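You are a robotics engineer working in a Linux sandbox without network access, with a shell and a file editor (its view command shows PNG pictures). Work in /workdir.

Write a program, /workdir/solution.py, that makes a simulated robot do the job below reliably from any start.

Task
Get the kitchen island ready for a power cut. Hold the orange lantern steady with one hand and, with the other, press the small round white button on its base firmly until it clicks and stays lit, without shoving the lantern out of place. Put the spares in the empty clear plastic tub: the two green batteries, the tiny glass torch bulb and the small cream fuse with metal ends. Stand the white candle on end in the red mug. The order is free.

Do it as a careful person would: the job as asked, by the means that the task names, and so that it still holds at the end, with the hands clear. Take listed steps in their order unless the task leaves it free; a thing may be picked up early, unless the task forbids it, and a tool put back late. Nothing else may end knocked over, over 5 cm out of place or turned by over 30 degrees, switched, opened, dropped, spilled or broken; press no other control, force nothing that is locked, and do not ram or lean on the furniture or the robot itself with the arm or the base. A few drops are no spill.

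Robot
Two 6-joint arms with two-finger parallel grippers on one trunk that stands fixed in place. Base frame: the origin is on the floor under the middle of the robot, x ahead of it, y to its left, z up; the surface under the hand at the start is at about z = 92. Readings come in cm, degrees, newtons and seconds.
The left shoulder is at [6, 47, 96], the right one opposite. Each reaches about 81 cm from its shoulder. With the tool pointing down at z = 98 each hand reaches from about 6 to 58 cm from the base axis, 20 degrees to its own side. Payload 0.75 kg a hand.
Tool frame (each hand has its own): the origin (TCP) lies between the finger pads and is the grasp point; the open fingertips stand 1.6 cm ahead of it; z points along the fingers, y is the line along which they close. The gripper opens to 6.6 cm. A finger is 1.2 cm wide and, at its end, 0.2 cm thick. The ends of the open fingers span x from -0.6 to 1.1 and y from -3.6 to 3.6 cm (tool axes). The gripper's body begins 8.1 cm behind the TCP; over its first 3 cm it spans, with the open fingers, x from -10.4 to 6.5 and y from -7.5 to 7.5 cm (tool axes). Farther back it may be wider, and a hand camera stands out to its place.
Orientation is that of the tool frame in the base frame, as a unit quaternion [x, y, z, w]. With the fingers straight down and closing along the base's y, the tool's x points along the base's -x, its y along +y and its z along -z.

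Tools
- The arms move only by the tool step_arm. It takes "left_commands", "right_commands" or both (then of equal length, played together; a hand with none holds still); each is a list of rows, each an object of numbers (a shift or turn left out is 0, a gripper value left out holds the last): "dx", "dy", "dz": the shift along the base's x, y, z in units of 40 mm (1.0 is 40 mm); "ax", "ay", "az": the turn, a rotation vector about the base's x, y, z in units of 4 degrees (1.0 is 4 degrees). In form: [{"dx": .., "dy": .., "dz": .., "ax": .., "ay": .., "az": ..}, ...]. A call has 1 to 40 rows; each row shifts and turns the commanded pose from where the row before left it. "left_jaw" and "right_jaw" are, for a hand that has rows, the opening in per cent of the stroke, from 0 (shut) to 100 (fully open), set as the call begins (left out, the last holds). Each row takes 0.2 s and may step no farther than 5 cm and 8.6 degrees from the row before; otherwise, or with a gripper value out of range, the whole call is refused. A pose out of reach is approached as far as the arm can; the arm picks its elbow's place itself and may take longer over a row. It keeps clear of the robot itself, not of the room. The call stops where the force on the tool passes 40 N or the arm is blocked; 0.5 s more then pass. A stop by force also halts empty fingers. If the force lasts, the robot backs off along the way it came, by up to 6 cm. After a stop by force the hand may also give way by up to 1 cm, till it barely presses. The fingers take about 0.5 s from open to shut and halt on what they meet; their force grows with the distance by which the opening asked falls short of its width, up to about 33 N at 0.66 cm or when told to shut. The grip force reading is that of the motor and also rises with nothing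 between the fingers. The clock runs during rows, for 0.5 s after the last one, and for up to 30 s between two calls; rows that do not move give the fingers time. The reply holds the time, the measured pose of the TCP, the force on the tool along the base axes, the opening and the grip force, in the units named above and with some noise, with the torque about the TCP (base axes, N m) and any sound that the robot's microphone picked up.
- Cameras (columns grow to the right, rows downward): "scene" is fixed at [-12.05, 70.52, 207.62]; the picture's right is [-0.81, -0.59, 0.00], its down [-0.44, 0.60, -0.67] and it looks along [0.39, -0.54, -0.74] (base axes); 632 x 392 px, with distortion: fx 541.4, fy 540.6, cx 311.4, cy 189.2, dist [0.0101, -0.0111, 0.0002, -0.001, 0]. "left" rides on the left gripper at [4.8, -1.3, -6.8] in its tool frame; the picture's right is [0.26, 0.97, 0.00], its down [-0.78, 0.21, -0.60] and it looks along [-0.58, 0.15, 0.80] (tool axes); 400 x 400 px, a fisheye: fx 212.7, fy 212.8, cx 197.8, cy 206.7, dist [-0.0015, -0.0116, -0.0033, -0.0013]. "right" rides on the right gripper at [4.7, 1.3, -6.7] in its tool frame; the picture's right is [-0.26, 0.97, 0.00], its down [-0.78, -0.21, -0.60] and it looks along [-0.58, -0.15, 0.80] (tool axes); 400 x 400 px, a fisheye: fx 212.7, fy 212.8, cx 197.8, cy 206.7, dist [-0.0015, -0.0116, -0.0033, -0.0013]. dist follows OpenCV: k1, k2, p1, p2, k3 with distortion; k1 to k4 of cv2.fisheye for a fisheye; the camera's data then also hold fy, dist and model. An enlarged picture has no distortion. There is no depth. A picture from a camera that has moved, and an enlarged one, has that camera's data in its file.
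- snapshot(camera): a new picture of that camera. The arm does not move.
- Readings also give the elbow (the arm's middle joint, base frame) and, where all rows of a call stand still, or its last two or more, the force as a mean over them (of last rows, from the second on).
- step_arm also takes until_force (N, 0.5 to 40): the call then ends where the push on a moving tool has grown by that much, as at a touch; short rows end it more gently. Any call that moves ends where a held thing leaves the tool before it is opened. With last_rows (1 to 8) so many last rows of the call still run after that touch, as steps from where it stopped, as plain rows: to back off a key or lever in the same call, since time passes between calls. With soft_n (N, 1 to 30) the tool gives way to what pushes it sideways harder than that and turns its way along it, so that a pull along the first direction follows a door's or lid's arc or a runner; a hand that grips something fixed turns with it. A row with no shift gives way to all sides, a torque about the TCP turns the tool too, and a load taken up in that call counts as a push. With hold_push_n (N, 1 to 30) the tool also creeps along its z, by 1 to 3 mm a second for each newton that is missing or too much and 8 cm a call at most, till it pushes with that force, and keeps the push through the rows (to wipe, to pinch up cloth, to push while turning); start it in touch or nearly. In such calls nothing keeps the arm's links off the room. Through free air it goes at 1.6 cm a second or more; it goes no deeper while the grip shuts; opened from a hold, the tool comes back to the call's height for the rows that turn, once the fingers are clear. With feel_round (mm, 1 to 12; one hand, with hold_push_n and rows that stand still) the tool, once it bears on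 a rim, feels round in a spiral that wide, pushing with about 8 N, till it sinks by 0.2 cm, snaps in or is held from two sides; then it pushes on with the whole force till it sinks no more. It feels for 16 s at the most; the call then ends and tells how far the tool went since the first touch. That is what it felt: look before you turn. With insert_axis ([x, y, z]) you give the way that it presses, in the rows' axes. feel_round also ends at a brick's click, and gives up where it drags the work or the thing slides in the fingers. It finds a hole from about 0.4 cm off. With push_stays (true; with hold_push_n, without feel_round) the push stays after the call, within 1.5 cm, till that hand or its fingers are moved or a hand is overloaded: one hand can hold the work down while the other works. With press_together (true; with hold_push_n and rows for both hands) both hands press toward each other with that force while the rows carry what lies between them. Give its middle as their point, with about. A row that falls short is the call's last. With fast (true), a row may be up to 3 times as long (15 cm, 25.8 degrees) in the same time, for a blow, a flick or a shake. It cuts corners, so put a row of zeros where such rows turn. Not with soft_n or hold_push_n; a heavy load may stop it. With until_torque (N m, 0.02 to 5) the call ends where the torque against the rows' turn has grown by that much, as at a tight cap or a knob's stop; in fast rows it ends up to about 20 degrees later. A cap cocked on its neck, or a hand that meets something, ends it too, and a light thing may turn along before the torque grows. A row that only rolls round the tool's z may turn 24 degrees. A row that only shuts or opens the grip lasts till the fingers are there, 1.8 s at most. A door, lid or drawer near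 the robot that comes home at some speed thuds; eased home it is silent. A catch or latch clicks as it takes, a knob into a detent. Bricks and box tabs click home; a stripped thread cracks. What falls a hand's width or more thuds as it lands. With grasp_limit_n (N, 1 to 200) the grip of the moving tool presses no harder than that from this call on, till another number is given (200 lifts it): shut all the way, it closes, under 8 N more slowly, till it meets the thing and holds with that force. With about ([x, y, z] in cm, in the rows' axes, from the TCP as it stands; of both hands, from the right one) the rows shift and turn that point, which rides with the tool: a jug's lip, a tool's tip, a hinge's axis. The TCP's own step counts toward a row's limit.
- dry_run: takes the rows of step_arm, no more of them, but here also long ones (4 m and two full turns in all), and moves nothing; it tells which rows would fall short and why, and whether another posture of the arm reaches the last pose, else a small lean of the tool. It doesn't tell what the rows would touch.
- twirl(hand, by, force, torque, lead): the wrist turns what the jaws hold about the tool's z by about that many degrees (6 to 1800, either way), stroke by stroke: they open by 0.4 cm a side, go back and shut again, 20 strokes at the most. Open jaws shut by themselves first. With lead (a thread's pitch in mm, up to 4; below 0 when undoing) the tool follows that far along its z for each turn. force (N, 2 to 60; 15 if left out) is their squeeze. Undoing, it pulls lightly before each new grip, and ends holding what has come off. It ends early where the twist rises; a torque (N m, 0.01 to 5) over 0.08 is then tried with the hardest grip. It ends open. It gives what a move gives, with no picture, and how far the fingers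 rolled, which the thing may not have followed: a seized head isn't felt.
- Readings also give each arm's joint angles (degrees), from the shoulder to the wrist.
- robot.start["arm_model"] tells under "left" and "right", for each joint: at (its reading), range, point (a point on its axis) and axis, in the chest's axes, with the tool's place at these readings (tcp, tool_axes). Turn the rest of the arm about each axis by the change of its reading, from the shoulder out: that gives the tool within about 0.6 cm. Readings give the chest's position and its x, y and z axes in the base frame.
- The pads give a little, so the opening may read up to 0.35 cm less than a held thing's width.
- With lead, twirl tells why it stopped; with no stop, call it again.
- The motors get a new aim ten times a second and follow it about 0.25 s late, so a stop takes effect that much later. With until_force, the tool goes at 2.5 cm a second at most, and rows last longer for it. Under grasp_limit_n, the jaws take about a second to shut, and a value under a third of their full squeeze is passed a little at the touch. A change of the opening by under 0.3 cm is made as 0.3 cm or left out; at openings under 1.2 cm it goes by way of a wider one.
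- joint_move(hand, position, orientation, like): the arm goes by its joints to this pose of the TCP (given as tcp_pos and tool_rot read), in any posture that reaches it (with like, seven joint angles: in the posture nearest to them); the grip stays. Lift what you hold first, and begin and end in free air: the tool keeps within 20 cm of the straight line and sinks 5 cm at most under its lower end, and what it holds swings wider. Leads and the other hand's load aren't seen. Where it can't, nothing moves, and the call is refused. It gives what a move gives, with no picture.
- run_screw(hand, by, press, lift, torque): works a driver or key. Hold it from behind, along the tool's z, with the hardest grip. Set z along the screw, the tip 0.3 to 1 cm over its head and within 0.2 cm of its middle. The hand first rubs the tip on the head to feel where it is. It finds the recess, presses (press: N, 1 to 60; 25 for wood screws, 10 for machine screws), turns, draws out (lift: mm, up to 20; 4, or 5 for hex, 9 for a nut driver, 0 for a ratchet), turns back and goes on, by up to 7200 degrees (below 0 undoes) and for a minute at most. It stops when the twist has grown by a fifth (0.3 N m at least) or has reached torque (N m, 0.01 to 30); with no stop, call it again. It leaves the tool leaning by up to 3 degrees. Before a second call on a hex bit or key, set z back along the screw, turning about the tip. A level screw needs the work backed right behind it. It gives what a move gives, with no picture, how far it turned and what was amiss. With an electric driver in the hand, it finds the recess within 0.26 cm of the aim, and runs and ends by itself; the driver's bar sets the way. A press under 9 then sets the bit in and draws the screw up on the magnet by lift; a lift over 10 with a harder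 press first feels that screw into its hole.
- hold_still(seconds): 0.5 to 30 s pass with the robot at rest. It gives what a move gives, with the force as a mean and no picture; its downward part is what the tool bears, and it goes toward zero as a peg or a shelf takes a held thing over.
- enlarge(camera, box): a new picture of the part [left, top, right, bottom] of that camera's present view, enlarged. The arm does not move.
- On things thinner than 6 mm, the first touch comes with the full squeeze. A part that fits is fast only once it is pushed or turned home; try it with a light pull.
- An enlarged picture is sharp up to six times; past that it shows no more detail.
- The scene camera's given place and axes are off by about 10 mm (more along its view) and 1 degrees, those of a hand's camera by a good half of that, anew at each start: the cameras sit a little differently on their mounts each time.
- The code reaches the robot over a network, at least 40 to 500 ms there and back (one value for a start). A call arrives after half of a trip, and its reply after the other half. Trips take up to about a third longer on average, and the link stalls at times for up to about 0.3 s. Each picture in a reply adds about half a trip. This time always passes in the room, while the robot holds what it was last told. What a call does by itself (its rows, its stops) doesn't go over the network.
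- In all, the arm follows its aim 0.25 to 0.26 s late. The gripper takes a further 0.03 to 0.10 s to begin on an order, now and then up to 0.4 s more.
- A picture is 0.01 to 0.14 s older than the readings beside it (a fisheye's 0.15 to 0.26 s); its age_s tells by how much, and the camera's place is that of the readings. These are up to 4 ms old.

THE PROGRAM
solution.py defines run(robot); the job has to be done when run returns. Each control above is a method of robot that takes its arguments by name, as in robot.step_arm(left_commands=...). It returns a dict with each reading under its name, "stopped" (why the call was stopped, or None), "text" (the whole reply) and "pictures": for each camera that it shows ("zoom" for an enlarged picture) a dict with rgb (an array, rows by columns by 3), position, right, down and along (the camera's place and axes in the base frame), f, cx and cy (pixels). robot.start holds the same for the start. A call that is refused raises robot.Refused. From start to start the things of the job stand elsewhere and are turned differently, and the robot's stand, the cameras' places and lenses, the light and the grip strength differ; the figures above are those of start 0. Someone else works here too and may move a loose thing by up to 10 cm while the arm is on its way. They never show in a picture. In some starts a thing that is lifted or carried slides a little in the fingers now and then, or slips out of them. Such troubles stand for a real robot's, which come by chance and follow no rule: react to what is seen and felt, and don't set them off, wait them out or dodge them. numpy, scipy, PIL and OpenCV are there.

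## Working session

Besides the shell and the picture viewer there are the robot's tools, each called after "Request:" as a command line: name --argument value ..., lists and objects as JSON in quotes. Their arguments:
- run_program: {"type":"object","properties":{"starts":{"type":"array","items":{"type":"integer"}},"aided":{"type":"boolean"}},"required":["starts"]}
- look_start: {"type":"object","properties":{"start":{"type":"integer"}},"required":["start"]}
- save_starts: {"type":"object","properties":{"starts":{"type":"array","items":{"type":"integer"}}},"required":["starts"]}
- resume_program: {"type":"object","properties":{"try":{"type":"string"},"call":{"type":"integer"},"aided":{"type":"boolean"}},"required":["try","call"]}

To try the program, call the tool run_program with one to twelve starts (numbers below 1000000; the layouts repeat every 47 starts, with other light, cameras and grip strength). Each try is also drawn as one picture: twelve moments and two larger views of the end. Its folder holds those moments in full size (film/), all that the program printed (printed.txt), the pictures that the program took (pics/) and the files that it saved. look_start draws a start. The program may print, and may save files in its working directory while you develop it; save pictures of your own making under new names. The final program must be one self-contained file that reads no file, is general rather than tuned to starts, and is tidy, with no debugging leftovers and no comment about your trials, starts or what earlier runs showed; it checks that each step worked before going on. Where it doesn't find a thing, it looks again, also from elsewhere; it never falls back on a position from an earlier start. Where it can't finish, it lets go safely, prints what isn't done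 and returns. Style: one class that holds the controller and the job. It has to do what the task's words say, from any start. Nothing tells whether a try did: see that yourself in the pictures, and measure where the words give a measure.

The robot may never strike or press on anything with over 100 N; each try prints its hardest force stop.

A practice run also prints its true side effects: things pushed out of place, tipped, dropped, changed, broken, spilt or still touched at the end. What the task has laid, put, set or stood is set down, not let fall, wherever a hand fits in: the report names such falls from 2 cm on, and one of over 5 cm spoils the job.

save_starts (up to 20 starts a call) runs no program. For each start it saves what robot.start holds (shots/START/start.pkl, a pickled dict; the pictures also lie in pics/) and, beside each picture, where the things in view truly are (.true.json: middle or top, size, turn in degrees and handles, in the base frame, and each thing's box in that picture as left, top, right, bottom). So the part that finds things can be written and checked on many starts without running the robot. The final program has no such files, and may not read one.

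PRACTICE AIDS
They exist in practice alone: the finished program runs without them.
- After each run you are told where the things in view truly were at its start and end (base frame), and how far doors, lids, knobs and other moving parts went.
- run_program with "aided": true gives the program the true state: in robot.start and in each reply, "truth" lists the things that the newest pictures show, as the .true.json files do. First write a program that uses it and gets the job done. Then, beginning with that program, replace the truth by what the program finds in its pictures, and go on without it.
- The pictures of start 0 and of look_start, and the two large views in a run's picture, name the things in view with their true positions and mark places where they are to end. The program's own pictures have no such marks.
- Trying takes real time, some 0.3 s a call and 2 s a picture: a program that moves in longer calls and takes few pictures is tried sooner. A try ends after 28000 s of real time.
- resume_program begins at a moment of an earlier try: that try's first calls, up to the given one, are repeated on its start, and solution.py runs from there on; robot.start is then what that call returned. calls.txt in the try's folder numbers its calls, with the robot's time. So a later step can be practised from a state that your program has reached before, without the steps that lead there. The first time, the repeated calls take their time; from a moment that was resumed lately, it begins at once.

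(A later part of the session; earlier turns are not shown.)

```bash
cd /workdir; cat src/50_see.py src/60_track.py
```

```text
    # -- seeing

    def mask_arms(self, view, own=None):
        """Marks the robot's arms as hiding the room, then takes the view's colour balance."""
        for arm in self.arms:
            q = self.joints(arm)
            load = arm.held.spheres if arm.held else np.zeros((0, 4))
            centres, radii = arm_spheres(arm, q, arm.opening, load)
            if arm is own:
                tcp, tool = self.pose(arm)
                for side in (-1, 1):
                    paint(view.seen, project(view, tcp + finger_outline(side, arm.opening) @ tool.T), 0)
                first = len(radii) - len(load)
                centres, radii = np.vstack([centres[:8], centres[first:]]), np.r_[radii[:8], radii[first:]]
            for centre, radius in zip(centres, radii + 0.6 * (arm is not own)):
                if unit(centre - view.position) @ view.axes[:, 2] > 0.3:
                    paint(view.seen, project(view, ring(centre, centre - view.position, 1.15 * radius, 12)), 0)
        if view.model == "fisheye":
            rows, cols = np.indices(view.seen.shape)
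            off_centre = np.hypot(cols - view.centre[0], rows - view.centre[1])
            view.seen[(off_centre > view.focal[0]) | (rows > view.centre[1] + 0.58 * view.focal[1])] = 0
        view.seen = grow(view.seen, -2)
        view.white = worktop_colour(view)
        return view

    def scene_picture(self, picture):
        return moved(make_view(picture), self.scene_error)

    def scene_view(self, points, detail=0.09):
        """One view of some points, joined from enlargements that resolve detail cm."""
        whole = self.scene_picture(self.robot.start["pictures"]["scene"])
        size = np.array(whole.rgb.shape[1::-1])
        zoom = np.clip(np.median(length(points - whole.position)) / whole.focal[0] / detail, 1.2, 5.8)
        pixels = np.clip(project(whole, points.reshape(-1, 3)), 0, size - 1)
        pixels = pixels[((pixels > 0) & (pixels < size - 1)).all(1)]
        if not len(pixels):
            return None
        tile, low, high = size / zoom, pixels.min(0) - 2, pixels.max(0) + 2
        tiles = []
        for top in spaced(low[1], high[1], tile[1]):
            row = pixels[(pixels[:, 1] >= top) & (pixels[:, 1] <= top + tile[1]), 0]
            for left in spaced(row.min() - 2, row.max() + 2, tile[0]) if len(row) else ():
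                corner = np.clip([left, top], 0, size - tile)
                box = np.round(np.r_[corner, corner + tile]).astype(int).tolist()
                tiles.append(self.scene_picture(self.call("enlarge", camera="scene", box=box)["pictures"]["zoom"]))
        return self.mask_arms(tiles[0] if len(tiles) == 1 else mosaic(tiles, whole))

    def hand_picture(self, arm, picture):
        """A hand camera's picture, placed where the camera is thought to be."""
        view = make_view(picture)
        view.read_axes, read_tool = view.axes, view.axes @ arm.lens_axes.T
        view.motors = self.read_joints(arm, (view.position - read_tool @ arm.lens, read_tool))
        tcp, tool = self.pose(arm, view.motors + arm.offsets)
        view.position, view.axes = tcp + tool @ (arm.lens + arm.lens_error), tool @ arm.lens_axes
        view.arm, view.points = arm, None
        return self.mask_arms(view, arm)

    def magnified(self, view, point, radius):
        """An enlargement round a point of the view that a hand camera has just taken."""
        half = np.clip(radius * view.focal[0] / length(point - view.position), 34, 150)
        middle = np.clip(project(view, point), half, view.rgb.shape[0] - half)
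        box = np.round(np.r_[middle - half, middle + half]).astype(int).tolist()
        zoom = make_view(self.call("enlarge", camera=view.arm.name, box=box)["pictures"]["zoom"])
        zoom.position, zoom.axes = view.position, view.axes @ view.read_axes.T @ zoom.axes
        return self.mask_arms(zoom, view.arm)

    def tool_of(self, view):
        """The tool's pose, from the pose of its camera."""
        tool = view.axes @ view.arm.lens_axes.T
        return view.position - tool @ (view.arm.lens + view.arm.lens_error), tool

    def learn_pose(self, view):
        """Refits an arm's joint offsets to all its registered views, and keeps what the newest leaves over."""
        arm = view.arm
        arm.fixes.append((view.motors, *self.tool_of(view)))
        motors, tcps, tools = (np.array(part) for part in zip(*arm.fixes))

        def misfit(offsets):
            tcp, tool = forward(arm, motors + offsets)
            return np.hstack([tcps - tcp, turn_between(tool, tools)])

        arm.offsets = least_squares(lambda x: np.r_[(misfit(x) / POSE_SPREAD).ravel(), x / JOINT_SPREAD],
                                    arm.offsets, loss="soft_l1").x
        arm.slip = misfit(arm.offsets)[-1]

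    def extend_chart(self, view):
        """Adds what a view shows of the grain where the chart has none yet."""
        found = grain(view)
        if found is not None:
            window, points, _, pattern, _ = found
            slope = 2.2 if view.model is None else 1.2
            steep = length((points - view.position)[..., :2]) < slope * (view.position[2] - TOP)
            blank = (self.chart[window] == 0) & (points[..., 0] > self.edge + 0.6)
            self.chart[window] = np.where(blank & steep, pattern, self.chart[window])

    def glance(self, arm):
        return self.hand_picture(arm, self.call("snapshot", camera=arm.name)["pictures"][arm.name])

    def snap(self, arm):
        """Takes a hand picture and, where the chart allows, corrects the hand's pose by it."""
        view = self.glance(arm)
        fixed = register(self.chart, view, 1.0 if len(arm.fixes) > 2 else 2.5)
        if fixed is None:
            return view
        self.learn_pose(fixed)
        if fixed.position[2] > TOP + 14:
            self.extend_chart(fixed)
        return fixed

    def vantage(self, arm, point, distance, toward=-UP, slant=30, without=()):
        """A posture from which the hand camera sees a point well, looking roughly along toward, or None."""
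        count = 2500
        rays = unit(toward + self.random.normal(0, np.radians(slant) / 1.5, (count, 3)))
        beside_fingers = unit(arm.lens_axes @ [0, -0.42, 1])
        tools = frame(rays, self.random.normal(size=(count, 3))) @ frame(beside_fingers, [0, 1.0, 0]).T
        lenses = point - rays * distance * self.random.uniform(0.9, 1.25, (count, 1))
        q, ease = self.postures(arm, lenses - tools @ arm.lens, tools)
        cost = length(rays - toward) * 60 / slant + effort(self.joints(arm), q) + 0.1 * np.maximum(12 - ease, 0)
        sights = np.linspace(point - 2.5 * rays, lenses, 25, axis=1)
        order = np.argsort(cost)
        order = order[((ease > 2) & (clearance(sights, 0, self.standing(without)) > 0.7))[order]][:700]
        order = order[self.gap(arm, q[order], self.solids(arm)) > 3] if len(order) else order
        return q[order[0]] if len(order) else None

    def look_at(self, arm, point, distance, **options):
        """Brings a hand camera to see a point and takes a picture, or gives None."""
        for _ in range(2):
            posture = self.vantage(arm, point, distance, **options)
            path = None if posture is None else self.route(arm, posture)
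            if path is not None:
                self.travel(arm, posture, path)
                return self.snap(arm)
        return None

    # -- the first survey

    def survey(self):
        """Charts the worktop, calibrates the cameras and finds the things."""
        glimpses = [self.hand_picture(arm, self.robot.start["pictures"][arm.name]) for arm in self.arms]
        for arm in self.arms:
            folded = self.rest_posture(arm)
            self.drive(arm, [np.r_[self.joints(arm)[0], folded[1:]], folded])
        scene = self.scene_view(plane_grid(WORK_LOW, (WORK_HIGH - WORK_LOW).astype(int) // 2 + 1, cell=2))
        self.edge = front_edge(scene)
        self.extend_chart(scene)
        self.things = list(filter(None, [self.detect("lantern", [scene])]))
        views = [register(self.chart, view, 3.0) for view in glimpses]
        for arm, glimpse, first in zip(self.arms, glimpses, views[:]):
            if first is not None:
                self.learn_pose(first)
            own = [glimpse]
            for inward, aside in ((18, 42), (17, 22), (9, 6)):
                spot = at_height([self.edge + inward, aside * np.sign(arm.shoulder[1])], 0)
                own.append(self.look_at(arm, spot, 30))
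            self.calibrate_friction(arm)
            self.park(arm)
            own = [view for view in own if view is not None]
            self.calibrate_lens(arm, own)
            views += own[1:]
        self.take_stock(self.calibrate_scene(scene, [view for view in views if view and view.points is not None]))

    def calibrate_lens(self, arm, views):
        """Finds where the hand camera truly sits on its hand."""
        for _ in range(3):
            error = camera_offset([posed(view, arm.lens, arm.lens_axes) for view in views], arm.opening)
            if error is not None:
                arm.lens_error = error
                return
            spot = at_height([self.edge + 8, arm.shoulder[1] * self.random.uniform(0.7, 1.1)], 0)
            views = list(filter(None, views + [self.look_at(arm, spot, 18)]))
        raise Setback(f"the {arm.name} camera does not show the fingertips")

    def calibrate_scene(self, scene, views):
        """Fits the scene camera's pose to the hand views, redraws the chart and gives all views anew."""
        picks = [np.linspace(0, len(view.points) - 1, 40).astype(int) for view in views]

        def placed(values):
            camera, result = moved(scene, values[:6]), []
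            for i, view in enumerate(views):
                arm, first = view.arm, 6 + 6 * (view.arm is self.arms[1])
                tcp, tool = forward(arm, view.motors + values[first:first + 6])
                rays = (view.points[picks[i]] - scene.position) @ scene.axes @ camera.axes.T
                lens = posed(view, tcp + tool @ (arm.lens + arm.lens_error), tool @ arm.lens_axes)
                result.append((moved(lens, values[18 + 6 * i:24 + 6 * i]),
                               camera.position + rays * (TOP - camera.position[2]) / rays[:, 2:]))
            return result

        spread = np.r_[np.ones(6), JOINT_SPREAD, JOINT_SPREAD, np.tile(POSE_SPREAD, len(views))]

        def misfit(values):
            errors = [project(view, points) - view.pixels[pick] for (view, points), pick in zip(placed(values), picks)]
            return np.r_[np.ravel(errors) / 0.7, values / spread]

        start = np.r_[np.zeros(6), self.arms[0].offsets, self.arms[1].offsets, np.zeros(6 * len(views))]
        values = least_squares(misfit, start, method="lm", x_scale=spread, max_nfev=12 * len(start)).x
        self.scene_error = values[:6]
        scene, views = moved(scene, values[:6]), [view for view, _ in placed(values)]
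        self.chart[:], self.edge = 0, front_edge(scene)
        for arm in self.arms:
            arm.fixes = []
        for view in [scene] + views:
            self.extend_chart(view)
        for view in views:
            self.learn_pose(view)
        return [scene] + views

    # -- keeping track of the things

    def known(self, kind):
        """The first thing of a kind that is known and not yet where it belongs, or None."""
        return next((thing for thing in self.things if thing.kind.endswith(kind) and not thing.home), None)

    def missing(self, kind):
        """Whether a thing of a kind is neither known to stand somewhere nor in a hand."""
        things = self.things + [arm.held.thing for arm in self.arms if arm.held]
        return sum(thing.kind.endswith(kind) for thing in things) < (2 if kind == "battery" else 1)

    def contents(self, kind):
        """The things that have been put in the tub or the mug."""
        return [thing for thing in self.things if thing.home and container_for(thing) == kind]

    def unhidden(self, views, without=(), point=None):
        """Views in which the known things, or those in front of a point, count as unseen."""
        return [hiding(view, [thing for thing in self.besides(without) if point is None or thing.kind == "battery"
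                              or length(thing.centre - view.position) < length(point - view.position) + 3])
                for view in views]

    def detect(self, kind, views, point=None, reach=13.0, without=(), enough=None):
        """Finds a thing of a kind, besides the known ones, near a point or anywhere. Gives None if there is none."""
        deepest = self.edge + FREE_DEPTH + (0 if kind == "tub" else 5)      # the glasses at the back look like a tub
        low, high = np.array([self.edge - 1, WORK_LOW[1]]), np.array([deepest, WORK_HIGH[1]])
        if point is not None:
            low, high = np.maximum(low, point[:2] - reach), np.minimum(high, point[:2] + reach)
        taken = [cylinder(*on(thing, part[:2]), part[2])
                 for thing in self.besides(without) for part in SHAPES[thing.kind]]
        if not views or (high - low).min() < 1:
            return None
        views = self.unhidden(views, without)
        thing = likeliest(kind, views, low, high, lambda at: clearance(at[..., None, :], 0, taken) > 0.4, self.random)
        if thing is None or thing.score < (enough or ENOUGH[kind]):
            return None
        evidence = {"lantern": facing_evidence, "lying battery": band_evidence}.get(kind)
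        if evidence and evidence(thing, views) < 0:
            thing.yaw = wrap(thing.yaw + 180)
        return thing

    def sight(self, kind, views, point, **options):
        """Like detect, but finds a battery whether it stands or lies."""
        shapes = ("battery", "lying battery") if kind.endswith("battery") else (kind,)
        found = [self.detect(shape, views, point, **options) for shape in shapes]
        views = self.unhidden(views, options.get("without", ()))
        return max(filter(None, found), default=None,
                   key=lambda thing: agreement(thing, views) + 0.1 * (thing.kind == "battery"))

    def take_stock(self, views):
        """Finds all things in the views of the survey."""
        self.things = []
        for kind in ("lantern", "mug", "battery", "battery", "tub", "candle", "fuse", "bulb"):
            self.things += filter(None, [self.detect(kind, views)])

    def review(self, view=None):
        """Notes where a tall thing has been moved to, by a view or a new one of the scene camera."""
        view = view or self.mask_arms(self.scene_picture(self.call("snapshot", camera="scene")["pictures"]["scene"]))
        for thing in self.things:
            if thing.kind in ("lantern", "mug", "battery") and not thing.home:
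                if settle(thing, [view], 0.5, self.random).score < 0.6 * ENOUGH[thing.kind]:
                    found = self.detect(thing.kind, [view], thing.centre, without=[thing])
                    if found and found.score > 1.25 * ENOUGH[thing.kind] and length(found.centre - thing.centre) > 2.5:
                        thing.centre, thing.yaw = found.centre, found.yaw

    def search(self, kind):
        """Looks for a thing that is missing: where it was last seen, and then ever more widely."""
        last, views = self.last_seen.get(kind), []
        spots = [] if last is None else [last] * 2
        spots += [at_height([self.edge + self.random.uniform(8, 22), y], 0) for y in (20, -5, 42, -30, -50, 8, -18, 30)]
        for count, spot in enumerate(spots):
            near = last if count < 2 else None
            for arm in sorted(self.arms, key=lambda arm: length(arm.shoulder - spot))[:1 + (count == 1)]:
                self.park(self.other(arm))
                toward = unit(spot - arm.shoulder + self.random.normal(0, 25, 3) - 90 * UP)
                views += filter(None, [self.look_at(arm, spot, 27, toward=toward)])
            if count in (0, 2):
                self.park(arm)
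                corner, size = (WORK_LOW, WORK_HIGH - WORK_LOW) if near is None else (near[:2] - 13, np.full(2, 26))
                views += filter(None, [self.scene_view(plane_grid(corner, size.astype(int) // 2 + 1, cell=2))])
            thing = self.sight(kind, views, near)
            if thing:
                thing.credit = 2 * (last is not None and length(thing.centre - last) < 1.5)
                for content in self.contents(kind):
                    content.centre = content.centre + thing.centre - last
                self.things.append(thing)
                return
        self.vain_searches.append(kind)

    def obtain(self, kind):
        """A thing of a kind that is yet to be dealt with. It is searched for if none is known."""
        if not self.known(kind) and self.vain_searches.count(kind) < 3:
            self.search(kind)
        if not self.known(kind):
            raise Setback(f"no {kind} is to be seen")
        return self.known(kind)

    def find_obstacles(self):
        """Searches for the missing ones of the things that a hand could knock against."""
        for kind in TALL:
            while self.missing(kind) and kind not in self.vain_searches:
                self.search(kind)

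    def forget(self, thing):
        self.things, self.last_seen[thing.kind.split()[-1]] = self.besides([thing]), thing.centre

    def confirm(self, thing, views):
        """Corrects a thing's pose by close views. It is a setback if they do not show it there."""
        inside = self.contents("tub") if thing.kind == "tub" else []
        views = self.unhidden(filter(None, views), [thing] + inside, thing.centre)
        found = settle(thing, views, 0.7, self.random, both_ends=len(views) > 1)
        if found.score > 0.8 * ENOUGH[thing.kind] and length(found.centre - thing.centre) < 2.5:
            thing.centre, thing.yaw = found.centre, found.yaw
        elif thing.credit:
            thing.credit -= 1
        else:
            self.forget(thing)
            raise Setback(f"the {thing.kind} does not show where it was")

    def overview(self, thing):
        """An enlargement of a thing from the scene camera."""
        reach, height = size_of(thing.kind)[1] + 3, max(part[3][2] for part in LOOKS[thing.kind]) + 2
        corners = [[x, y, z] for x in (-reach, reach) for y in (-reach, reach) for z in (0, height)]
        return self.scene_view(thing.centre + corners, detail=0.13)

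    def look_at_end(self, candle, side):
        """A view of one end of the candle from somewhere above, and an enlargement of that end."""
        tip = on(candle, [8 * side, 0, 1.05])
        arm = min(self.arms, key=lambda arm: length(arm.shoulder - tip))
        self.park(self.other(arm))
        view = self.look_at(arm, tip, 15, toward=unit(self.random.normal(-UP, 0.2)), slant=20, without=[candle])
        if view is None:
            raise Setback("the candle's end cannot be seen")
        self.confirm(candle, [view])
        return view, self.magnified(view, on(candle, [8 * side, 0, 1.05]), 2.8)

    def find_wick(self, candle):
        """Looks at both ends of the candle until the wick shows, and makes the candle's x axis point to it."""
        clarity = np.zeros(2)
        for _ in range(4):
            views, ends = zip(*[self.look_at_end(candle, side) for side in (1, -1)])
            self.confirm(candle, views)
            clarity += [wick_contrast(end, on(candle, [8 * side, 0, 1.05]), side * heading(candle.yaw))
                        for end, side in zip(ends, (1, -1))]
            if clarity.max() > 0.08 + 2 * clarity.min():
                break
        candle.yaw = wrap(candle.yaw + 180 * (clarity[1] > clarity[0]))
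```

```bash
cd /workdir; cat src/70_carry.py
```

```text
    # -- picking and placing

    def tub_places(self, kind, tub, facings):
        """Random poses for a spare in the tub, what each costs and the way up from it.

        The less room a pose leaves for batteries that are yet to come, the more it costs.
        """
        small, solids, count = kind in SMALL, self.standing()[1:], len(facings)
        drop = 0.35 * small + 3.5 * self.random.random(count) ** 3
        facings = facings @ turn(small * self.random.normal(0, 10, (count, 3)))
        centres, radii = thing_spheres(kind)
        centres = centres @ np.swapaxes(facings, 1, 2)
        lowest = (centres[..., 2] - radii).min(1) if small else 0
        origins = on(tub, np.c_[self.random.uniform(-4, 4, (count, 2)), TUB_FLOOR + drop - lowest])
        room, below = (room_for(kind, origins - fall * UP, facings, solids) for fall in (0, drop[:, None]))
        costs = (1.3 if small else 2) * drop + 3 * (drop > 1.6) + 4 * np.exp(-np.maximum(below, -0.8) / 0.5)
        costs[drop - lowest > 3.9] = np.inf
        if not any(thing.kind.endswith("battery") for thing in self.contents("tub")):
            spots = on(tub, plane_grid([-3.2, -3.2], (9, 9), TUB_FLOOR - TOP, 0.8).reshape(-1, 3))
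            spots = spots[room_for("battery", spots, np.eye(3), solids) > 0.3]
            apart = np.min([length((origins + centre)[:, None, :2] - spots[:, :2])
                            for centre in centres.swapaxes(0, 1)], axis=0)
            left = ramp(apart - radii[0] - GRIPS["battery"][0] / 2, 0.3, 1.3).sum(1)
            costs += 15 * (1 - left / (len(spots) + 1)) if small else 12 * np.exp(-left / 4)
        return origins, facings, np.where(room > 0.25, costs, np.inf), (TUB_HEIGHT + 2.5 - drop[:, None]) * UP

    def mug_places(self, kind, mug, facings):
        """Poses for the candle on its foot in the mug, what each costs and the way up from it."""
        facings = facings @ about(1, -90)
        origins = mug.centre + MUG_FLOOR * UP - facings @ SHAPES[kind][0][0]
        return origins, facings, np.zeros(len(facings)), np.tile(10.5 * UP, (len(facings), 1))

    def worktop_places(self, kind, worktop, facings):
        """Random poses on the free worktop, what each costs and the way up from it.

        The candle's top may be raised. A lying battery is best stood on end, to need less room in the tub.
        """
        count, (foot, top, radius) = len(facings), SHAPES[kind][0]
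        origins = self.random.uniform([self.edge + 8, -45, TOP], [self.edge + 22, 45, TOP], (count, 3))
        room = room_for(kind, origins, facings, self.standing() + [lambda p: p[..., 0] - self.edge + 1])
        tilts = (kind == "candle") * np.maximum(self.random.uniform(-40, 40, count), 0)
        costs = 6 * np.exp(-np.abs(room) / 3) + np.maximum(length(origins - worktop.centre) - 45, 0) / 2 + tilts
        if kind == "lying battery":
            tilts = 90 * self.random.integers(-1, 2, count)
            costs += 12 * (tilts == 0) + 4 * (tilts < 0)
        tilted, middle = about(1, -tilts), np.add(foot, top) / 2
        origins += facings @ middle + np.outer(top[0] * np.abs(tilted[:, 2, 0]) - radius * (1 - tilted[:, 2, 2]), UP)
        facings = facings @ tilted @ about(0, 180 * (tilts != 0) * self.random.integers(0, 2, count))
        return origins - facings @ middle, facings, np.where(room > 2, costs, np.inf), np.tile(7 * UP, (count, 1))

    def rate_grasps(self, arm, thing, solids, strength=0.0, count=4000, lifting=True):
        """The possible ones of some random grasps, in the thing's own frame, with their ways in and their costs."""
        tcp, tool, cost = grasps(thing.kind, self.random, count, lifting)
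        back, facing = 7 * unit(UP - tool[:, 2, 1, None] * tool[..., 1] - tool[..., 2]), about(2, thing.yaw)
        way, reach = self.reach_costs(arm, on(thing, tcp), facing @ tool, back @ facing.T, strength)
        cost = self.with_gaps(arm, way, cost + reach, solids, GRIPS[thing.kind][1], most=max(1500, count // 3))
        options = SimpleNamespace(tcp=tcp, tool=tool, back=back, way=way.swapaxes(0, 1), cost=cost)
        return among(options, np.isfinite(cost))

    def plan_place(self, arm, thing, grasp, target, count=40000):
        """The cheapest way to set a thing down with one of some grasps: in the tub, in the mug or on the worktop."""
        if not len(grasp.cost):
            return None
        grasp = among(grasp, np.arange(count) % len(grasp.cost))
        places = {"tub": self.tub_places, "mug": self.mug_places, "worktop": self.worktop_places}[target.kind]
        outstretched = bearing(target.centre - arm.shoulder) - bearing(grasp.tool[..., 2])
        facings = about(2, self.random.normal(outstretched, self.random.choice([25, 140], count)))
        origin, facing, cost, back = places(thing.kind, target, facings)
        for tried in arm.held.tried if arm.held else ():
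            cost += 6 * np.exp(-(length(origin - tried) / 2.5) ** 2)
        tcp, tool = origin + np.einsum("nij,nj->ni", facing, grasp.tcp), facing @ grasp.tool
        way, reach = self.reach_costs(arm, tcp, tool, back)
        cost = self.with_gaps(arm, way, grasp.cost + cost + reach + effort(grasp.way[:, -1], way[-1]),
                              self.solids(arm, [thing]), GRIPS[thing.kind][0] + 1, most=count // 5)
        best = cost.argmin()
        return SimpleNamespace(arm=arm, grasp=among(grasp, best), origin=origin[best], tcp=tcp[best], tool=tool[best],
                               back=back[best], posture=way[-1, best], cost=cost[best])

    def approach(self, arm, thing, grasp):
        """Opens the fingers for a thing and brings them to where the way in to a grasp begins."""
        self.park(self.other(arm))
        if abs(self.width(arm) - GRIPS[thing.kind][1]) > 0.3:
            self.set_jaw(arm, GRIPS[thing.kind][1])
        self.travel(arm, grasp.way[-1])

    def close_in(self, arm, thing, grasp, short=0.0):
        """Moves along the way in to a grasp, up to a share of it short of its end."""
        tool = about(2, thing.yaw) @ grasp.tool
        arm.way_out = on(thing, grasp.tcp + grasp.back), tool
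        self.glide(arm, on(thing, grasp.tcp + short * grasp.back), tool, 0.4 if short else 0.2)

    def grip(self, arm, thing, grasp):
        """Shuts the fingers on a thing. It is a setback if they do not come to its width."""
        width, opening, force = GRIPS[thing.kind]
        if not -0.5 < self.set_jaw(arm, 0, force) - width < 0.4:
            self.set_jaw(arm, opening)
            raise Setback(f"the grip on the {thing.kind} failed")
        arm.held = SimpleNamespace(thing=thing, grasp=grasp, width=arm.opening, posture=self.joints(arm),
                                   spheres=np.zeros((0, 4)), tried=[])

    def check_grip(self, arm):
        """It is a setback if the fingers have lost what they held."""
        if arm.held and self.width(arm) < 0.55 * arm.held.width:
            thing, arm.held = arm.held.thing, None
            self.set_jaw(arm, GRIPS[thing.kind][1])
            if thing.kind == "lantern":
                self.bear(arm, np.zeros(3), self.joints(arm))
            else:
                thing.centre, self.let_go = at_height(self.pose(arm)[0], 0), thing
                self.forget(thing)
            raise Setback(f"the {thing.kind} has slipped out of the {arm.name} hand")

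    def note_load(self, arm):
        """Notes the room that the held thing takes up in the tool frame."""
        (centres, radii), grasp = thing_spheres(arm.held.thing.kind), arm.held.grasp
        arm.held.spheres = np.c_[(centres - grasp.tcp) @ grasp.tool, radii]

    def glance_at_load(self, arm):
        """A hand picture in the tool frame, in which what the hand holds is not left out."""
        held, arm.held = arm.held, None
        try:
            return posed(self.glance(arm), arm.lens + arm.lens_error, arm.lens_axes)
        finally:
            arm.held = held

    def check_candle(self, arm):
        """It is a setback if the candle has turned between the fingers. Notes how it is held now."""
        view, swung = self.glance_at_load(arm), self.joints(arm) + np.outer([-2, 2], np.eye(6)[0])
        self.drive(arm, [swung[self.gap(arm, swung, self.solids(arm)).argmax()]])
        grasp = arm.held.grasp
        shift = candle_shift(view, self.glance_at_load(arm), grasp, self.random)
        if abs(shift[0]) > 10:
            grasp.tcp, grasp.tool = swivelled(grasp, shift)
            self.note_load(arm)
            raise Setback("the candle has turned between the fingers")

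    def lower(self, arm, tcp, tool, beyond):
        """Lowers a load to a pose, or some cm beyond it, until it is felt to rest. Gives its height above the pose."""
        self.glide(arm, tcp + 0.9 * UP, tool, within=0.25)
        (here, tool), lag = self.pose(arm), 0
        while lag < 0.3 and here[2] > tcp[2] - beyond + 0.1:
            goal = here - min(0.45, here[2] - tcp[2] + beyond) * UP
            self.follow(arm, self.line(arm, goal, tool), pace=0.5)
            here, tool = self.pose(arm)
            lag = max(lag + here[2] - goal[2] - 0.1, 0)
        self.check_grip(arm)
        return here[2] - tcp[2]

    def release(self, arm, opening):
        """Lets go of the held thing where it is, and notes its pose."""
        (tcp, tool), thing, grasp = self.pose(arm), arm.held.thing, arm.held.grasp
        facing, middle = tool @ grasp.tool.T, np.mean(SHAPES[thing.kind][0][:2], axis=0)
        thing.centre, thing.yaw = at_height(tcp + facing @ (middle - grasp.tcp), 0), bearing(facing[:, 0])
        if thing.kind == "lying battery" and abs(facing[2, 0]) > 0.7:
            thing.kind = "battery"
        self.set_jaw(arm, opening)
        arm.held, thing.credit, self.things = None, 0, self.besides([thing]) + [thing]

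    def put(self, arm, target):
        """Sets the held thing down at a target, and tells whether there was a way to."""
        thing, grasp, tried = arm.held.thing, among(arm.held.grasp, None), arm.held.tried
        grasp.way, inside = self.joints(arm)[None, None], target.kind != "worktop"
        place = cheapest([self.plan_place(arm, thing, grasp, target)])
        if place is None or inside and len(tried) > 2:
            return False
        self.travel(arm, place.posture)
        self.check_grip(arm)
        if thing.kind == "candle":
            self.check_candle(arm)
        view, planned = self.snap(arm), target.centre
        if inside:
            self.confirm(target, [view, self.overview(target)])
        tcp = place.tcp + target.centre - planned
        self.glide(arm, tcp + place.back, place.tool, within=0.7)
        arm.way_out = tcp + place.back, place.tool
        tried.append(place.origin)
        height = self.lower(arm, tcp, place.tool, beyond={"candle": 0.9, "battery": 0.2}.get(thing.kind, 0))
        if not -0.7 < height < 0.8 and len(tried) == 1:
            raise Setback(f"the {thing.kind} does not come to rest at the right height")
        self.release(arm, STROKE if target.kind == "mug" else GRIPS[thing.kind][0] + 1)
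        if inside:
            thing.home, self.let_go = True, thing
        if target.kind == "mug":
            thing.kind, thing.centre = "standing candle", target.centre
        self.withdraw(arm)
        return True

    def pick(self, thing, targets):
        """Takes a thing up so that it can be set down at the first possible one of some targets."""
        if thing.kind == "candle":
            self.find_wick(thing)
        for target in targets:
            for count in (4000, 40000):
                options = ((arm, self.rate_grasps(arm, thing, self.solids(arm), count=count)) for arm in self.arms)
                plan = cheapest(self.plan_place(arm, thing, grasp, target) for arm, grasp in options)
                if plan:
                    return self.take(plan.arm, thing, plan.grasp)
        raise Setback(f"no hand can take the {thing.kind}")

    def take(self, arm, thing, grasp):
        """Closes in on a thing, checking its place on the way, grips it and lifts it."""
        self.approach(arm, thing, grasp)
        for short in (0.45, 0):
            self.confirm(thing, [self.snap(arm)])
            self.close_in(arm, thing, grasp, short)
        self.grip(arm, thing, grasp)
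        self.note_load(arm)
        self.things = self.besides([thing])
        self.withdraw(arm)
        self.check_grip(arm)
        return arm

    def deliver(self, kind, container, count=1):
        """Sees to it that a container holds count things of a kind.

        A thing goes by way of the worktop if it needs another grip or the other arm.
        """
        container = self.obtain(container)
        self.check_delivery(container)
        self.find_obstacles()
        while sum(thing.kind.endswith(kind) for thing in self.contents(container.kind)) < count:
            nearby = worktop_before(min(self.arms, key=lambda arm: length(arm.shoulder - container.centre)))
            laden = next((arm for arm in self.arms if arm.held), None)
            arm = laden or self.pick(self.obtain(kind), [container, nearby])
            if not self.put(arm, container):
                self.put(arm, nearby)
                raise Setback(f"the {kind} has to be gripped anew")
            self.check_delivery(container)

    def look_into(self, container):
        """Views of a container from a hand above it and from the scene camera. Corrects its pose by them."""
        arm = min(self.arms, key=lambda arm: length(self.pose(arm)[0] - container.centre))
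        above = self.look_at(arm, container.centre + 4 * UP, 18, slant=20,
                             without=[container] + self.contents(container.kind))
        if above:
            above.seen = grow(above.seen, -6)       # the very tip of a finger would pass for a metal cap
        self.park(arm)
        views = [view for view in (above, self.overview(container)) if view]
        self.confirm(container, views)
        return views

    def shows_inside(self, thing, container, views):
        """Whether views show a thing in a container. Notes where it has come to rest.

        A small thing is judged from above alone, and leniently, as nothing else in the tub is like it.
        """
        views = [posed(view, view.position - TUB_FLOOR * UP, view.axes) for view in views]
        where = {"point": container.centre, "without": [thing, container]}
        if container.kind == "mug":
            found = self.detect("standing candle", views, reach=2.8, **where)
        elif thing.kind in SMALL:
            found = self.detect(thing.kind, views[:1], reach=5.5, enough=0.3, **where)
        else:
            found = self.sight(thing.kind, views, reach=5.5, **where)
        if not found or np.abs((found.centre - container.centre) @ about(2, container.yaw)).max() > 5.4:
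            return False
        thing.kind, thing.centre, thing.yaw = found.kind, found.centre, found.yaw
        return True

    def find_inside(self, thing, container):
        """Looks into a container, a few times if need be, and tells whether a thing shows among its contents."""
        others = [other for other in self.contents(container.kind) if other is not thing]
        biggest_first = sorted([thing] + others, key=lambda each: -size_of(each.kind)[0])
        for _ in range(3):
            views = self.look_into(container)
            if any([self.shows_inside(each, container, views) and each is thing for each in biggest_first]):
                return True
        return False

    def check_delivery(self, container):
        """Looks for the thing that last left a hand, if it was meant for a container. Unless inside, it is lost."""
        thing = self.let_go
        if thing is None or container_for(thing) != container.kind:
            return
        inside = length(thing.centre - container.centre) < 12 and self.find_inside(thing, container)
        self.let_go = None
        if inside:
            thing.home, self.things = True, self.besides([thing]) + [thing]
        elif thing.home:
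            self.forget(thing)
            raise Setback(f"the {thing.kind} does not show in the {container.kind}")

    def unload(self):
        """Sets down on the worktop whatever the hands still hold."""
        for arm in self.arms:
            if arm.held and not self.put(arm, worktop_before(arm)):
                raise Setback(f"there is no room for the {arm.held.thing.kind}")
```

```bash
cd /workdir; cat src/80_lantern.py src/90_main.py src/99_run.py
```

```text
    # -- the lantern

    def plan_press(self, lantern, count=30000):
        """The cheapest way to hold the lantern, at some pose, with one hand and press its button with the other."""
        others = self.standing([self.known("lantern")]) + [MAST]
        body, plans = thing_solids(lantern), []
        for presser in self.arms:
            holder = self.other(presser)
            tcp, tool, cost = presses(lantern, self.random, count)
            way, reach = self.reach_costs(presser, tcp, tool, 5 * heading(lantern.yaw - 90), strength=6)
            solids = others + [eased(part, on(lantern, BUTTON)) for part in body]
            cost = self.with_gaps(presser, way, cost + reach, solids, 0, most=count // 6)
            best = cost.argmin()
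            if np.isfinite(cost[best]):
                presser_solids = [solid for q in way[[0, -1], best] for solid in arm_solids(presser, q)]
                holds = self.rate_grasps(holder, lantern, others + body + presser_solids,
                                         strength=3, count=count // 3 + 3000, lifting=False)
                if len(holds.cost):
                    hold = among(holds, holds.cost.argmin())
                    plans.append(SimpleNamespace(presser=presser, tool=tool[best], posture=way[-1, best],
                                                 grasp=hold, cost=cost[best] + hold.cost))
        return cheapest(plans)

    def plan_shift(self, lantern, goal):
        """The cheapest clear way for the lantern to a pose: the poses along it, where it may rest, and its lift.

        It needs no lift for a turn, which can take it a little way too.
        """
        solids = self.standing([lantern]) + [lambda p: p[..., 0] - self.edge + 8]
        shift, swing, plans = goal.centre - lantern.centre, wrap(goal.yaw - lantern.yaw), []
        for swing in (swing, swing - 360 * np.sign(swing))[:1 + (abs(swing) > 100)]:
            share = np.linspace(0, 1, int(max(length(shift), abs(swing) / 6)) + 2)
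            centres, yaws = lantern.centre + share[:, None] * shift, lantern.yaw + share * swing
            rooms = {lift: room_for("lantern", centres + 0.8 * lift * UP, about(2, yaws), solids) for lift in (0, 2, 7)}
            needed, slides = min(1.0, rooms[0][0] - 0.2, rooms[0][-1] - 0.2), length(shift) < 0.8 + abs(swing) / 40
            plans += [SimpleNamespace(centres=centres, yaws=yaws, rests=rooms[0] > needed, lift=lift,
                                      cost=abs(swing) / 90 + 0.8 * length(shift) + 1.5 * lift)
                      for lift in rooms if rooms[lift].min() > needed and (lift or slides)]
        return cheapest(plans)

    def pressing_pose(self, lantern):
        """The pose, as near to its own as may be, at which the lantern can be held and its button reached."""
        plan = self.plan_press(lantern)
        best, least = lantern, plan.cost - 5 + 3 * self.misses if plan else np.inf
        distances = np.r_[np.zeros(40), np.sort(self.random.uniform(1, 22, 1200))]
        yaws = np.r_[np.linspace(0, 360, 40, endpoint=False), self.random.uniform(0, 360, 1200)]
        shifts = distances[:, None] * heading(self.random.uniform(0, 360, len(yaws)))
        centres = (self.lantern_place or lantern).centre + shifts
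        reaches = np.array([length(centres + 10 * heading(yaws - 90) - arm.shoulder) for arm in self.arms])
        holds = np.array([length(centres - arm.shoulder) for arm in self.arms[::-1]])
        room = room_for("lantern", centres, about(2, yaws), self.standing([lantern]))
        likely = (room > 1) & (centres[:, 0] > self.edge + 6.5) & ((reaches < 76) & (holds < 74)).any(0)
        for i in np.flatnonzero(likely):
            if 0.8 * distances[i] + 3 > least:
                break
            goal = make_thing("lantern", centres[i], yaws[i])
            shift = self.plan_shift(lantern, goal)
            plan = shift and shift.cost + 2.5 < least and self.plan_press(goal, 2400)
            if plan and plan.cost + shift.cost + 1 < least:
                cost = plan.cost + shift.cost + self.toil(lantern, shift)
                best, least = (goal, cost) if cost < least else (best, least)
        return best

    def toil(self, lantern, shift):
        """What the strokes cost that take the lantern all along a way. It is infinite if the arms cannot do so."""
        first, total = 0, 0.0
        while first < len(shift.yaws) - 1:
            stroke = cheapest(self.plan_stroke(arm, lantern, shift, first) for arm in self.arms)
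            if stroke is None or total > 15:
                return np.inf
            first, total = stroke.last, total + 0.15 * stroke.cost * (stroke.last - first)
        return total

    def plan_stroke(self, arm, lantern, shift, first=0):
        """The grasp with which an arm takes the lantern farthest and most easily along its way, from a step on."""
        solids, count = self.solids(arm, [lantern]), len(shift.yaws)
        start = make_thing("lantern", shift.centres[first], shift.yaws[first])
        grasp = self.rate_grasps(arm, start, solids + thing_solids(start), count=2500)
        q, going = grasp.way[:, 0], np.arange(len(grasp.cost))
        strain, costs = np.zeros(len(going)), np.full((count, len(going)), np.inf)
        for step in range(first, count):
            facing = about(2, shift.yaws[step])
            tcp, tool = shift.centres[step] + grasp.tcp[going] @ facing.T, facing @ grasp.tool[going]
            lifted, down, away = (self.solve(arm, tcp + offset, tool, np.sign(q[:, 4]))
                                  for offset in (shift.lift * UP, 0, grasp.back[going] @ facing.T))
            able = (comfort(arm, lifted) > 0) & (lifted[:, 2] - arm.crook > 34) & (np.abs(lifted - q).max(1) < 25)
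            able[able] = self.gap(arm, lifted[able], solids, GRIPS["lantern"][1]) > 1.5
            strain[going] = np.maximum(strain[going], np.exp((62 + 25 * (shift.lift > 0) - lifted[:, 2]) / 12))
            if shift.rests[step] and step > first:
                ends = going[able & (np.minimum(comfort(arm, down), comfort(arm, away)) > 0)]
                costs[step, ends] = (5 + grasp.cost + 6 * grasp.tool[:, 2, 1] ** 2 + strain)[ends] / (step - first)
            q, going = lifted[able], going[able]
        costs[-1] *= 0.7
        if not np.isfinite(costs).any():
            return None
        last, best = np.unravel_index(costs.argmin(), costs.shape)
        return SimpleNamespace(arm=arm, grasp=among(grasp, best), last=last, cost=costs[last, best])

    def see_lantern(self):
        """Follows the lantern with the scene camera. Its score tells how well it shows."""
        lantern = self.obtain("lantern")
        view = self.overview(lantern)
        found = settle(settle(lantern, [view], 1.5, self.random), [view], 0.5, self.random)
        anew = self.detect("lantern", [view], lantern.centre, without=[lantern])
        if anew and anew.score > found.score + 0.07:
            found = anew
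        if found.score > ENOUGH["lantern"]:
            lantern.centre, lantern.yaw = found.centre, found.yaw
        lantern.score = found.score
        return lantern

    def take_handle(self, arm, lantern, grasp):
        """Grips the lantern's handle, and gives the lantern's pose as that hand sees it."""
        planned = lantern.centre
        self.approach(arm, lantern, grasp)
        if length(self.see_lantern().centre - planned) > 1.5:
            raise Setback("the lantern has been moved")
        seen = settle(lantern, [self.glance(arm)], 0.5, self.random, free_height=True)
        if max(lantern.score, 1.4 * seen.score) < ENOUGH["lantern"]:
            raise Setback("the lantern does not show where it was")
        if length(seen.centre - lantern.centre) > 1.3:
            seen = lantern
        self.lantern_place = self.lantern_place or make_thing("lantern", lantern.centre, lantern.yaw)
        self.close_in(arm, seen, grasp)
        self.grip(arm, lantern, grasp)
        return seen

    def move_lantern(self, goal, within):
        """Brings the lantern by its handle to within some cm of a pose, in as many strokes as it takes."""
        for strokes in range(8):
            lantern = self.see_lantern()
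            apart, askew = length(goal.centre - lantern.centre), abs(wrap(goal.yaw - lantern.yaw))
            if apart < within + 0.15 * strokes and askew < 10 + strokes:
                return lantern
            shift = self.plan_shift(lantern, goal)
            stroke = shift and cheapest(self.plan_stroke(arm, lantern, shift) for arm in self.arms)
            if stroke:
                self.stroke(lantern, shift, stroke)
            elif apart < 3:     # too far away to be lifted, it may yet be turned nearly where it stands
                goal = make_thing("lantern", 0.75 * goal.centre + 0.25 * lantern.centre, goal.yaw)
            else:
                raise Setback("there is no way to move the lantern")
        raise Setback("the lantern does not come to its place")

    def stroke(self, lantern, shift, stroke):
        """Takes up most of the lantern's weight, moves it some steps along its way and lets go of it."""
        arm, steps = stroke.arm, slice(stroke.last + 1)
        lever = about(2, self.take_handle(arm, lantern, stroke.grasp).yaw) @ stroke.grasp.tcp
        (tcp, tool), turns = self.pose(arm), about(2, shift.yaws[steps] - shift.yaws[0])
        tcps = tcp - lever + turns @ lever + shift.centres[steps] - shift.centres[0] + shift.lift * UP
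        self.bear(arm, RELIEF * UP, self.joints(arm))
        if shift.lift:
            self.glide(arm, tcps[0], tool, pace=0.4)
        self.follow(arm, self.solve(arm, tcps, turns @ tool, self.branch(arm))[1:], pace=0.4 if shift.lift else 0.9)
        if shift.lift:
            self.glide(arm, tcps[-1] + (1.2 - shift.lift) * UP, turns[-1] @ tool, within=0.3, pace=0.4)
        self.check_grip(arm)
        self.let_go_of_handle(arm)
        self.park(arm)

    def let_go_of_handle(self, arm):
        """Rests the lantern on the worktop where it is and takes the hand away."""
        grasp, (tcp, tool) = arm.held.grasp, self.pose(arm)
        rest = np.r_[tcp[:2], self.pose(arm, arm.held.posture)[0][2]]
        if tcp[2] > rest[2] + 0.3:
            self.follow(arm, self.line(arm, rest, tool), pace=0.4)
        self.bear(arm, np.zeros(3), self.joints(arm))
        tcp, tool = self.pose(arm)
        arm.way_out = tcp + tool @ grasp.tool.T @ grasp.back, tool
        self.release(arm, GRIPS["lantern"][1])
        self.withdraw(arm)

    def find_button(self, arm, lantern, tool):
        """Brings a shut hand close before the button, locating that from two views on the way."""
        button, views = make_thing("button", lantern.centre, lantern.yaw), []
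        inward = heading(lantern.yaw + 90)
        for back, spread in ((2.2, 0.9), (1.5, 0.5)):
            views.append(self.glance(arm))
            button = settle(button, views, spread, self.random, free_height=True)
            if button.score < ENOUGH["button"]:
                raise Setback("the button does not show")
            tcp = on(button, BUTTON) - touch_points(tool, inward)
            arm.way_out = tcp - 5 * inward, tool
            self.glide(arm, tcp - back * inward, tool, within=0.25)
        return tcp, inward

    def push_button(self, arm, tcp, inward):
        """Feeds a fingertip forward until the button clicks, presses it home and eases off again."""
        tool, holder = self.pose(arm)[1], self.other(arm)
        for back in (1.0, 0.5):
            self.follow(arm, self.line(arm, tcp - back * inward, tool), pace=0.5)
        pushed, gained, deepest, steps = 0.0, 1.0, 1.4, 30
        while steps and (self.clicked or pushed < 24):
            q, (here, facing) = self.joints(arm), self.pose(arm)
            depth = (here - tcp) @ inward
            aside = here - tcp - depth * inward
            if length(aside) > 0.8 or depth > deepest:
                break
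            goal = here - 0.4 * aside + 0.2 * (gained > 0.06) * inward
            step = wrap(self.solve(arm, goal, facing, self.branch(arm)) - q)
            if gained <= 0.06:
                step, pushed = step + joint_torques(arm, q, 2 * inward) / STIFFNESS, pushed + 2
            if pushed > 10 and not self.clicked:
                self.bear(holder, holder.burden - 2 * UP, holder.held.posture)
            self.shift_aim(arm, arm.aim + step)
            gained, steps = (self.pose(arm)[0] - here) @ inward, steps - 1
            if self.clicked:
                deepest, steps = min(deepest, depth + gained + 0.3), min(steps, 4)
        self.shift_aim(arm, self.aim_for(arm, self.joints(arm)))

    def light_lantern(self):
        """Holds the lantern down by its handle and presses its button with the other hand."""
        if self.clicked:
            return
        lantern = self.move_lantern(self.pressing_pose(self.see_lantern()), within=1.6)
        plan = self.plan_press(lantern)
        if plan is None:
            raise Setback("the hands cannot reach both handle and button")
        presser, holder = plan.presser, self.other(plan.presser)
        self.set_jaw(presser, 0)
        self.take_handle(holder, lantern, plan.grasp)
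        self.misses += 1
        self.travel(presser, plan.posture)
        self.bear(holder, -12 * UP, holder.held.posture)
        self.push_button(presser, *self.find_button(presser, lantern, plan.tool))
        self.withdraw(presser)
        self.let_go_of_handle(holder)
        if not self.clicked:
            raise Setback("the button did not click")

    def restore_lantern(self):
        """Puts the lantern back as it stood, if it had to be turned or moved."""
        if self.lantern_place:
            self.move_lantern(self.lantern_place, within=1.0)

    # -- the job as a whole

    def recover(self):
        """Brings the hands clear of the things and the empty ones to rest, and looks for things that have moved."""
        self.call("hold_still", seconds=1.0)
        for arm in sorted(self.arms, key=lambda arm: arm.held is not None):
            self.check_grip(arm)
            if self.holds_lantern(arm):
                self.let_go_of_handle(arm)
            self.withdraw(arm)
        for arm in self.arms:
            self.park(arm)
        self.review()

    def attempt(self, step, *arguments, tries=10):
        """Carries out a step, afresh after each setback, and tells whether it worked."""
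        for _ in range(tries):
            try:
                if self.things:
                    self.recover()
                step(*arguments)
                return True
            except Exception as trouble:
                self.report(trouble)
        return False

    def report(self, trouble):
        print(f"Setback: {trouble}.")

    def run(self):
        """Does the whole job, comes back once to the steps that failed, and prints what is not done."""
        steps = {"put the fuse in the tub": (self.deliver, "fuse", "tub"),
                 "put the bulb in the tub": (self.deliver, "bulb", "tub"),
                 "put one battery in the tub": (self.deliver, "battery", "tub"),
                 "put the other battery in the tub": (self.deliver, "battery", "tub", 2),
                 "stand the candle in the mug": (self.deliver, "candle", "mug"),
                 "light the lantern": (self.light_lantern,)}
        undone = list(steps)
        if self.attempt(self.survey, tries=3):
            for name in 2 * undone:
                if name in undone and self.attempt(*steps[name]):
                    undone.remove(name)
                elif name in undone and not self.attempt(self.unload):
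                    break
            if not self.attempt(self.restore_lantern, tries=12):
                undone.append("put the lantern back as it stood")
            if not self.attempt(self.unload, tries=12):
                undone.append("clear the hands")
        print("Not done: " + "; ".join(undone) + "." if undone else "The job is done.")


def run(robot):
    PowerCutJob(robot).run()
```

```bash
cd /workdir; cat dev/batt_eval.py; echo ------; cat dev/evalfind.py; echo ------; cat dev/inside_eval5.py; ls /tmp/batt_* ; ls runs | tail -30; df -h /workdir | tail -1
```

```text
import sys,pickle,glob; sys.path.insert(0,'/workdir/dev')
import job; from job import *
np.set_printoptions(suppress=True,linewidth=200,precision=2)
cases=[c for f in sorted(glob.glob('/tmp/batt_*.pkl')) for c in pickle.load(open(f,'rb'))]
G=COLOURS['green']; L=LOOKS['battery']
variants={'now':(G,L),
 'noblue':(lambda l,r,y:ramp(r,-.12,-.4)*ramp(y,-.25,-.1),L),
 'noblue+soft':(lambda l,r,y:ramp(r,-.05,-.3)*ramp(y,-.25,-.1),L),
 'noblue+band':(lambda l,r,y:ramp(r,-.12,-.4)*ramp(y,-.25,-.1),L+[("green",1,(0,0,0),(0,0,4.1),1.68)]),
 'noblue+pip':(lambda l,r,y:ramp(r,-.12,-.4)*ramp(y,-.25,-.1),L+[("white",0.4,(0,0,5.9),(0,0,6.1),0.45)])}
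res={}
for n,(g,l) in variants.items():
    COLOURS['green']=g; LOOKS['battery']=l; rows=[]
    for run,vs,t,T in cases:
        for v in vs: v.cues={'tones':tones(v)}
        f=settle(t,vs,0.7,np.random.default_rng(0)); T=np.array(T); tr=T[length(T-t.centre).argmin()]
        rows.append([*(f.centre-tr)[:2],f.score,length((tr-t.centre)[:2])])
    res[n]=np.array(rows)
ok=res['now'][:,3]<2
for n,a in res.items():
    e=length(a[ok,:2]); print(n,'err',np.percentile(e,[50,80,95,100]),'score',np.percentile(a[ok,2],[0,5,20,50]),'absent',a[~ok,2])
for i in np.argsort(res['now'][:,2])[:10]: print(cases[i][0][5:],*[a[i,:3] for a in res.values()])
------
import sys,time; sys.path.insert(0,'/workdir/dev')
from data import *
import job
kinds=sys.argv[1].split(','); mode=sys.argv[2]; part=int(sys.argv[3]) if len(sys.argv)>3 else None
seen=set()
for n,(s,D,T) in enumerate(load('runs/*/survey.pkl')):
    if part is not None and n%2!=part: continue
    for v in D['views']: v.cues={}
    views={'all':D['views'],'scene':D['views'][:1],'hand':D['views'][1:]}[mode]
    J=PowerCutJob.__new__(PowerCutJob); J.edge=D['edge']; J.random=np.random.default_rng(0); out=''
    keep=dict(job.ENOUGH)
    for k in kinds:
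        order=['lantern','mug','battery','tub','candle','fuse','bulb']
        before=[settle(t,views,0.7,J.random) for t in T if t.kind in order[:order.index(k)]]
        J.things=before
        trues=[settle(t,J.unhidden(views),0.7,J.random) for t in T if t.kind==k]
        J.things=before+trues
        job.ENOUGH[k]=0
        f=J.detect(k,views)
        job.ENOUGH.update(keep)
        out+=f' {k[:3]} '+'/'.join(f'{t.score:.2f}' for t in trues)+(f' false {f.score:.2f}@{f.centre[0]-J.edge:.0f},{f.centre[1]:.0f}' if f else ' false -')
    print(f'{s:3d} L{s%47:2d}',out,flush=True)
------
import sys,glob,pickle; sys.path.insert(0,'/workdir/dev')
import job
from job import *


g=LOOKS['bulb'][1]; LOOKS['cap']=[LOOKS['bulb'][0],(g[0],float(sys.argv[1]))+g[2:]]; ENOUGH['cap']=0; ENOUGH['bulb']=0
pos,neg,fs=[],[],[]
for f in sorted(glob.glob('/workdir/runs/*/inside.pkl')):
    for c in pickle.load(open(f,'rb')):
        s=PowerCutJob.__new__(PowerCutJob); s.things=c['things']; s.edge=c['edge']; s.random=np.random.default_rng(0)
        tub=s.known('tub'); views=[posed(v,v.position-TUB_FLOOR*UP,v.axes) for v in c['views'][:1]]
        views[0].seen=grow(views[0].seen,-int(sys.argv[2]))
        s.things=[x for x in s.things if x.kind!='fuse' and (x.kind!='bulb' or not x.home)]
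        fuse=s.detect('fuse',views,tub.centre,reach=5.5,without=[tub]); s.things+=[fuse]*bool(fuse); fs.append(round(fuse.score,2) if fuse else 0)
        T=[x for x in c['truth'] if x.kind=='bulb']; inside=bool(T) and length(T[0].centre-tub.centre)<6.5
        out=[s.detect(k,views,tub.centre,reach=5.5,without=[tub]) for k in ('bulb','cap')]
        out=[o if o and np.abs((o.centre-tub.centre)@about(2,tub.yaw)).max()<5.4 else None for o in out]
        sc=[o.score if o else 0 for o in out]; err=[round(float(length(o.centre-T[0].centre)),1) if o and inside else -1 for o in out]
        (pos if inside else neg).append((*np.round(sc,2).tolist(),*err,f.split('/')[-2],c['n']))
print(sys.argv[1:],len(pos),'pos',len(neg),'neg; fuse',sorted(fs)[:8])
print(' errs',sorted(p[3] for p in pos)[-8:])
for k in (0,1):
    print(' pos',k,[(p[k],p[2+k]) for p in sorted(pos,key=lambda p:p[k])[:8]]); print(' neg',k,[(p[k],p[4][:3]+p[4][9:]) for p in sorted(neg,key=lambda p:-p[k])[:5]])
/tmp/batt_024_start49.pkl
/tmp/batt_024_start55.pkl
/tmp/batt_030_start243.pkl
/tmp/batt_041_start320.pkl
/tmp/batt_041_start321.pkl
/tmp/batt_041_start322.pkl
/tmp/batt_041_start323.pkl
/tmp/batt_041_start324.pkl
/tmp/batt_041_start325.pkl
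/tmp/batt_041_start326.pkl
/tmp/batt_041_start327.pkl
/tmp/batt_041_start329.pkl
/tmp/batt_041_start330.pkl
041_start320
041_start321
041_start322
041_start323
041_start324
041_start325
041_start326
041_start327
041_start328
041_start329
041_start330
041_start331
042_start105
042_start122
043_start105
043_start122
044_start328
045_start331
045_start332
045_start333
046_start332
046_start333
046_start334
046_start335
047_start332
047_start335
047_start336
047_start337
048_start337
048_start338
/dev/vda        252G   22G   60G  27% /
```

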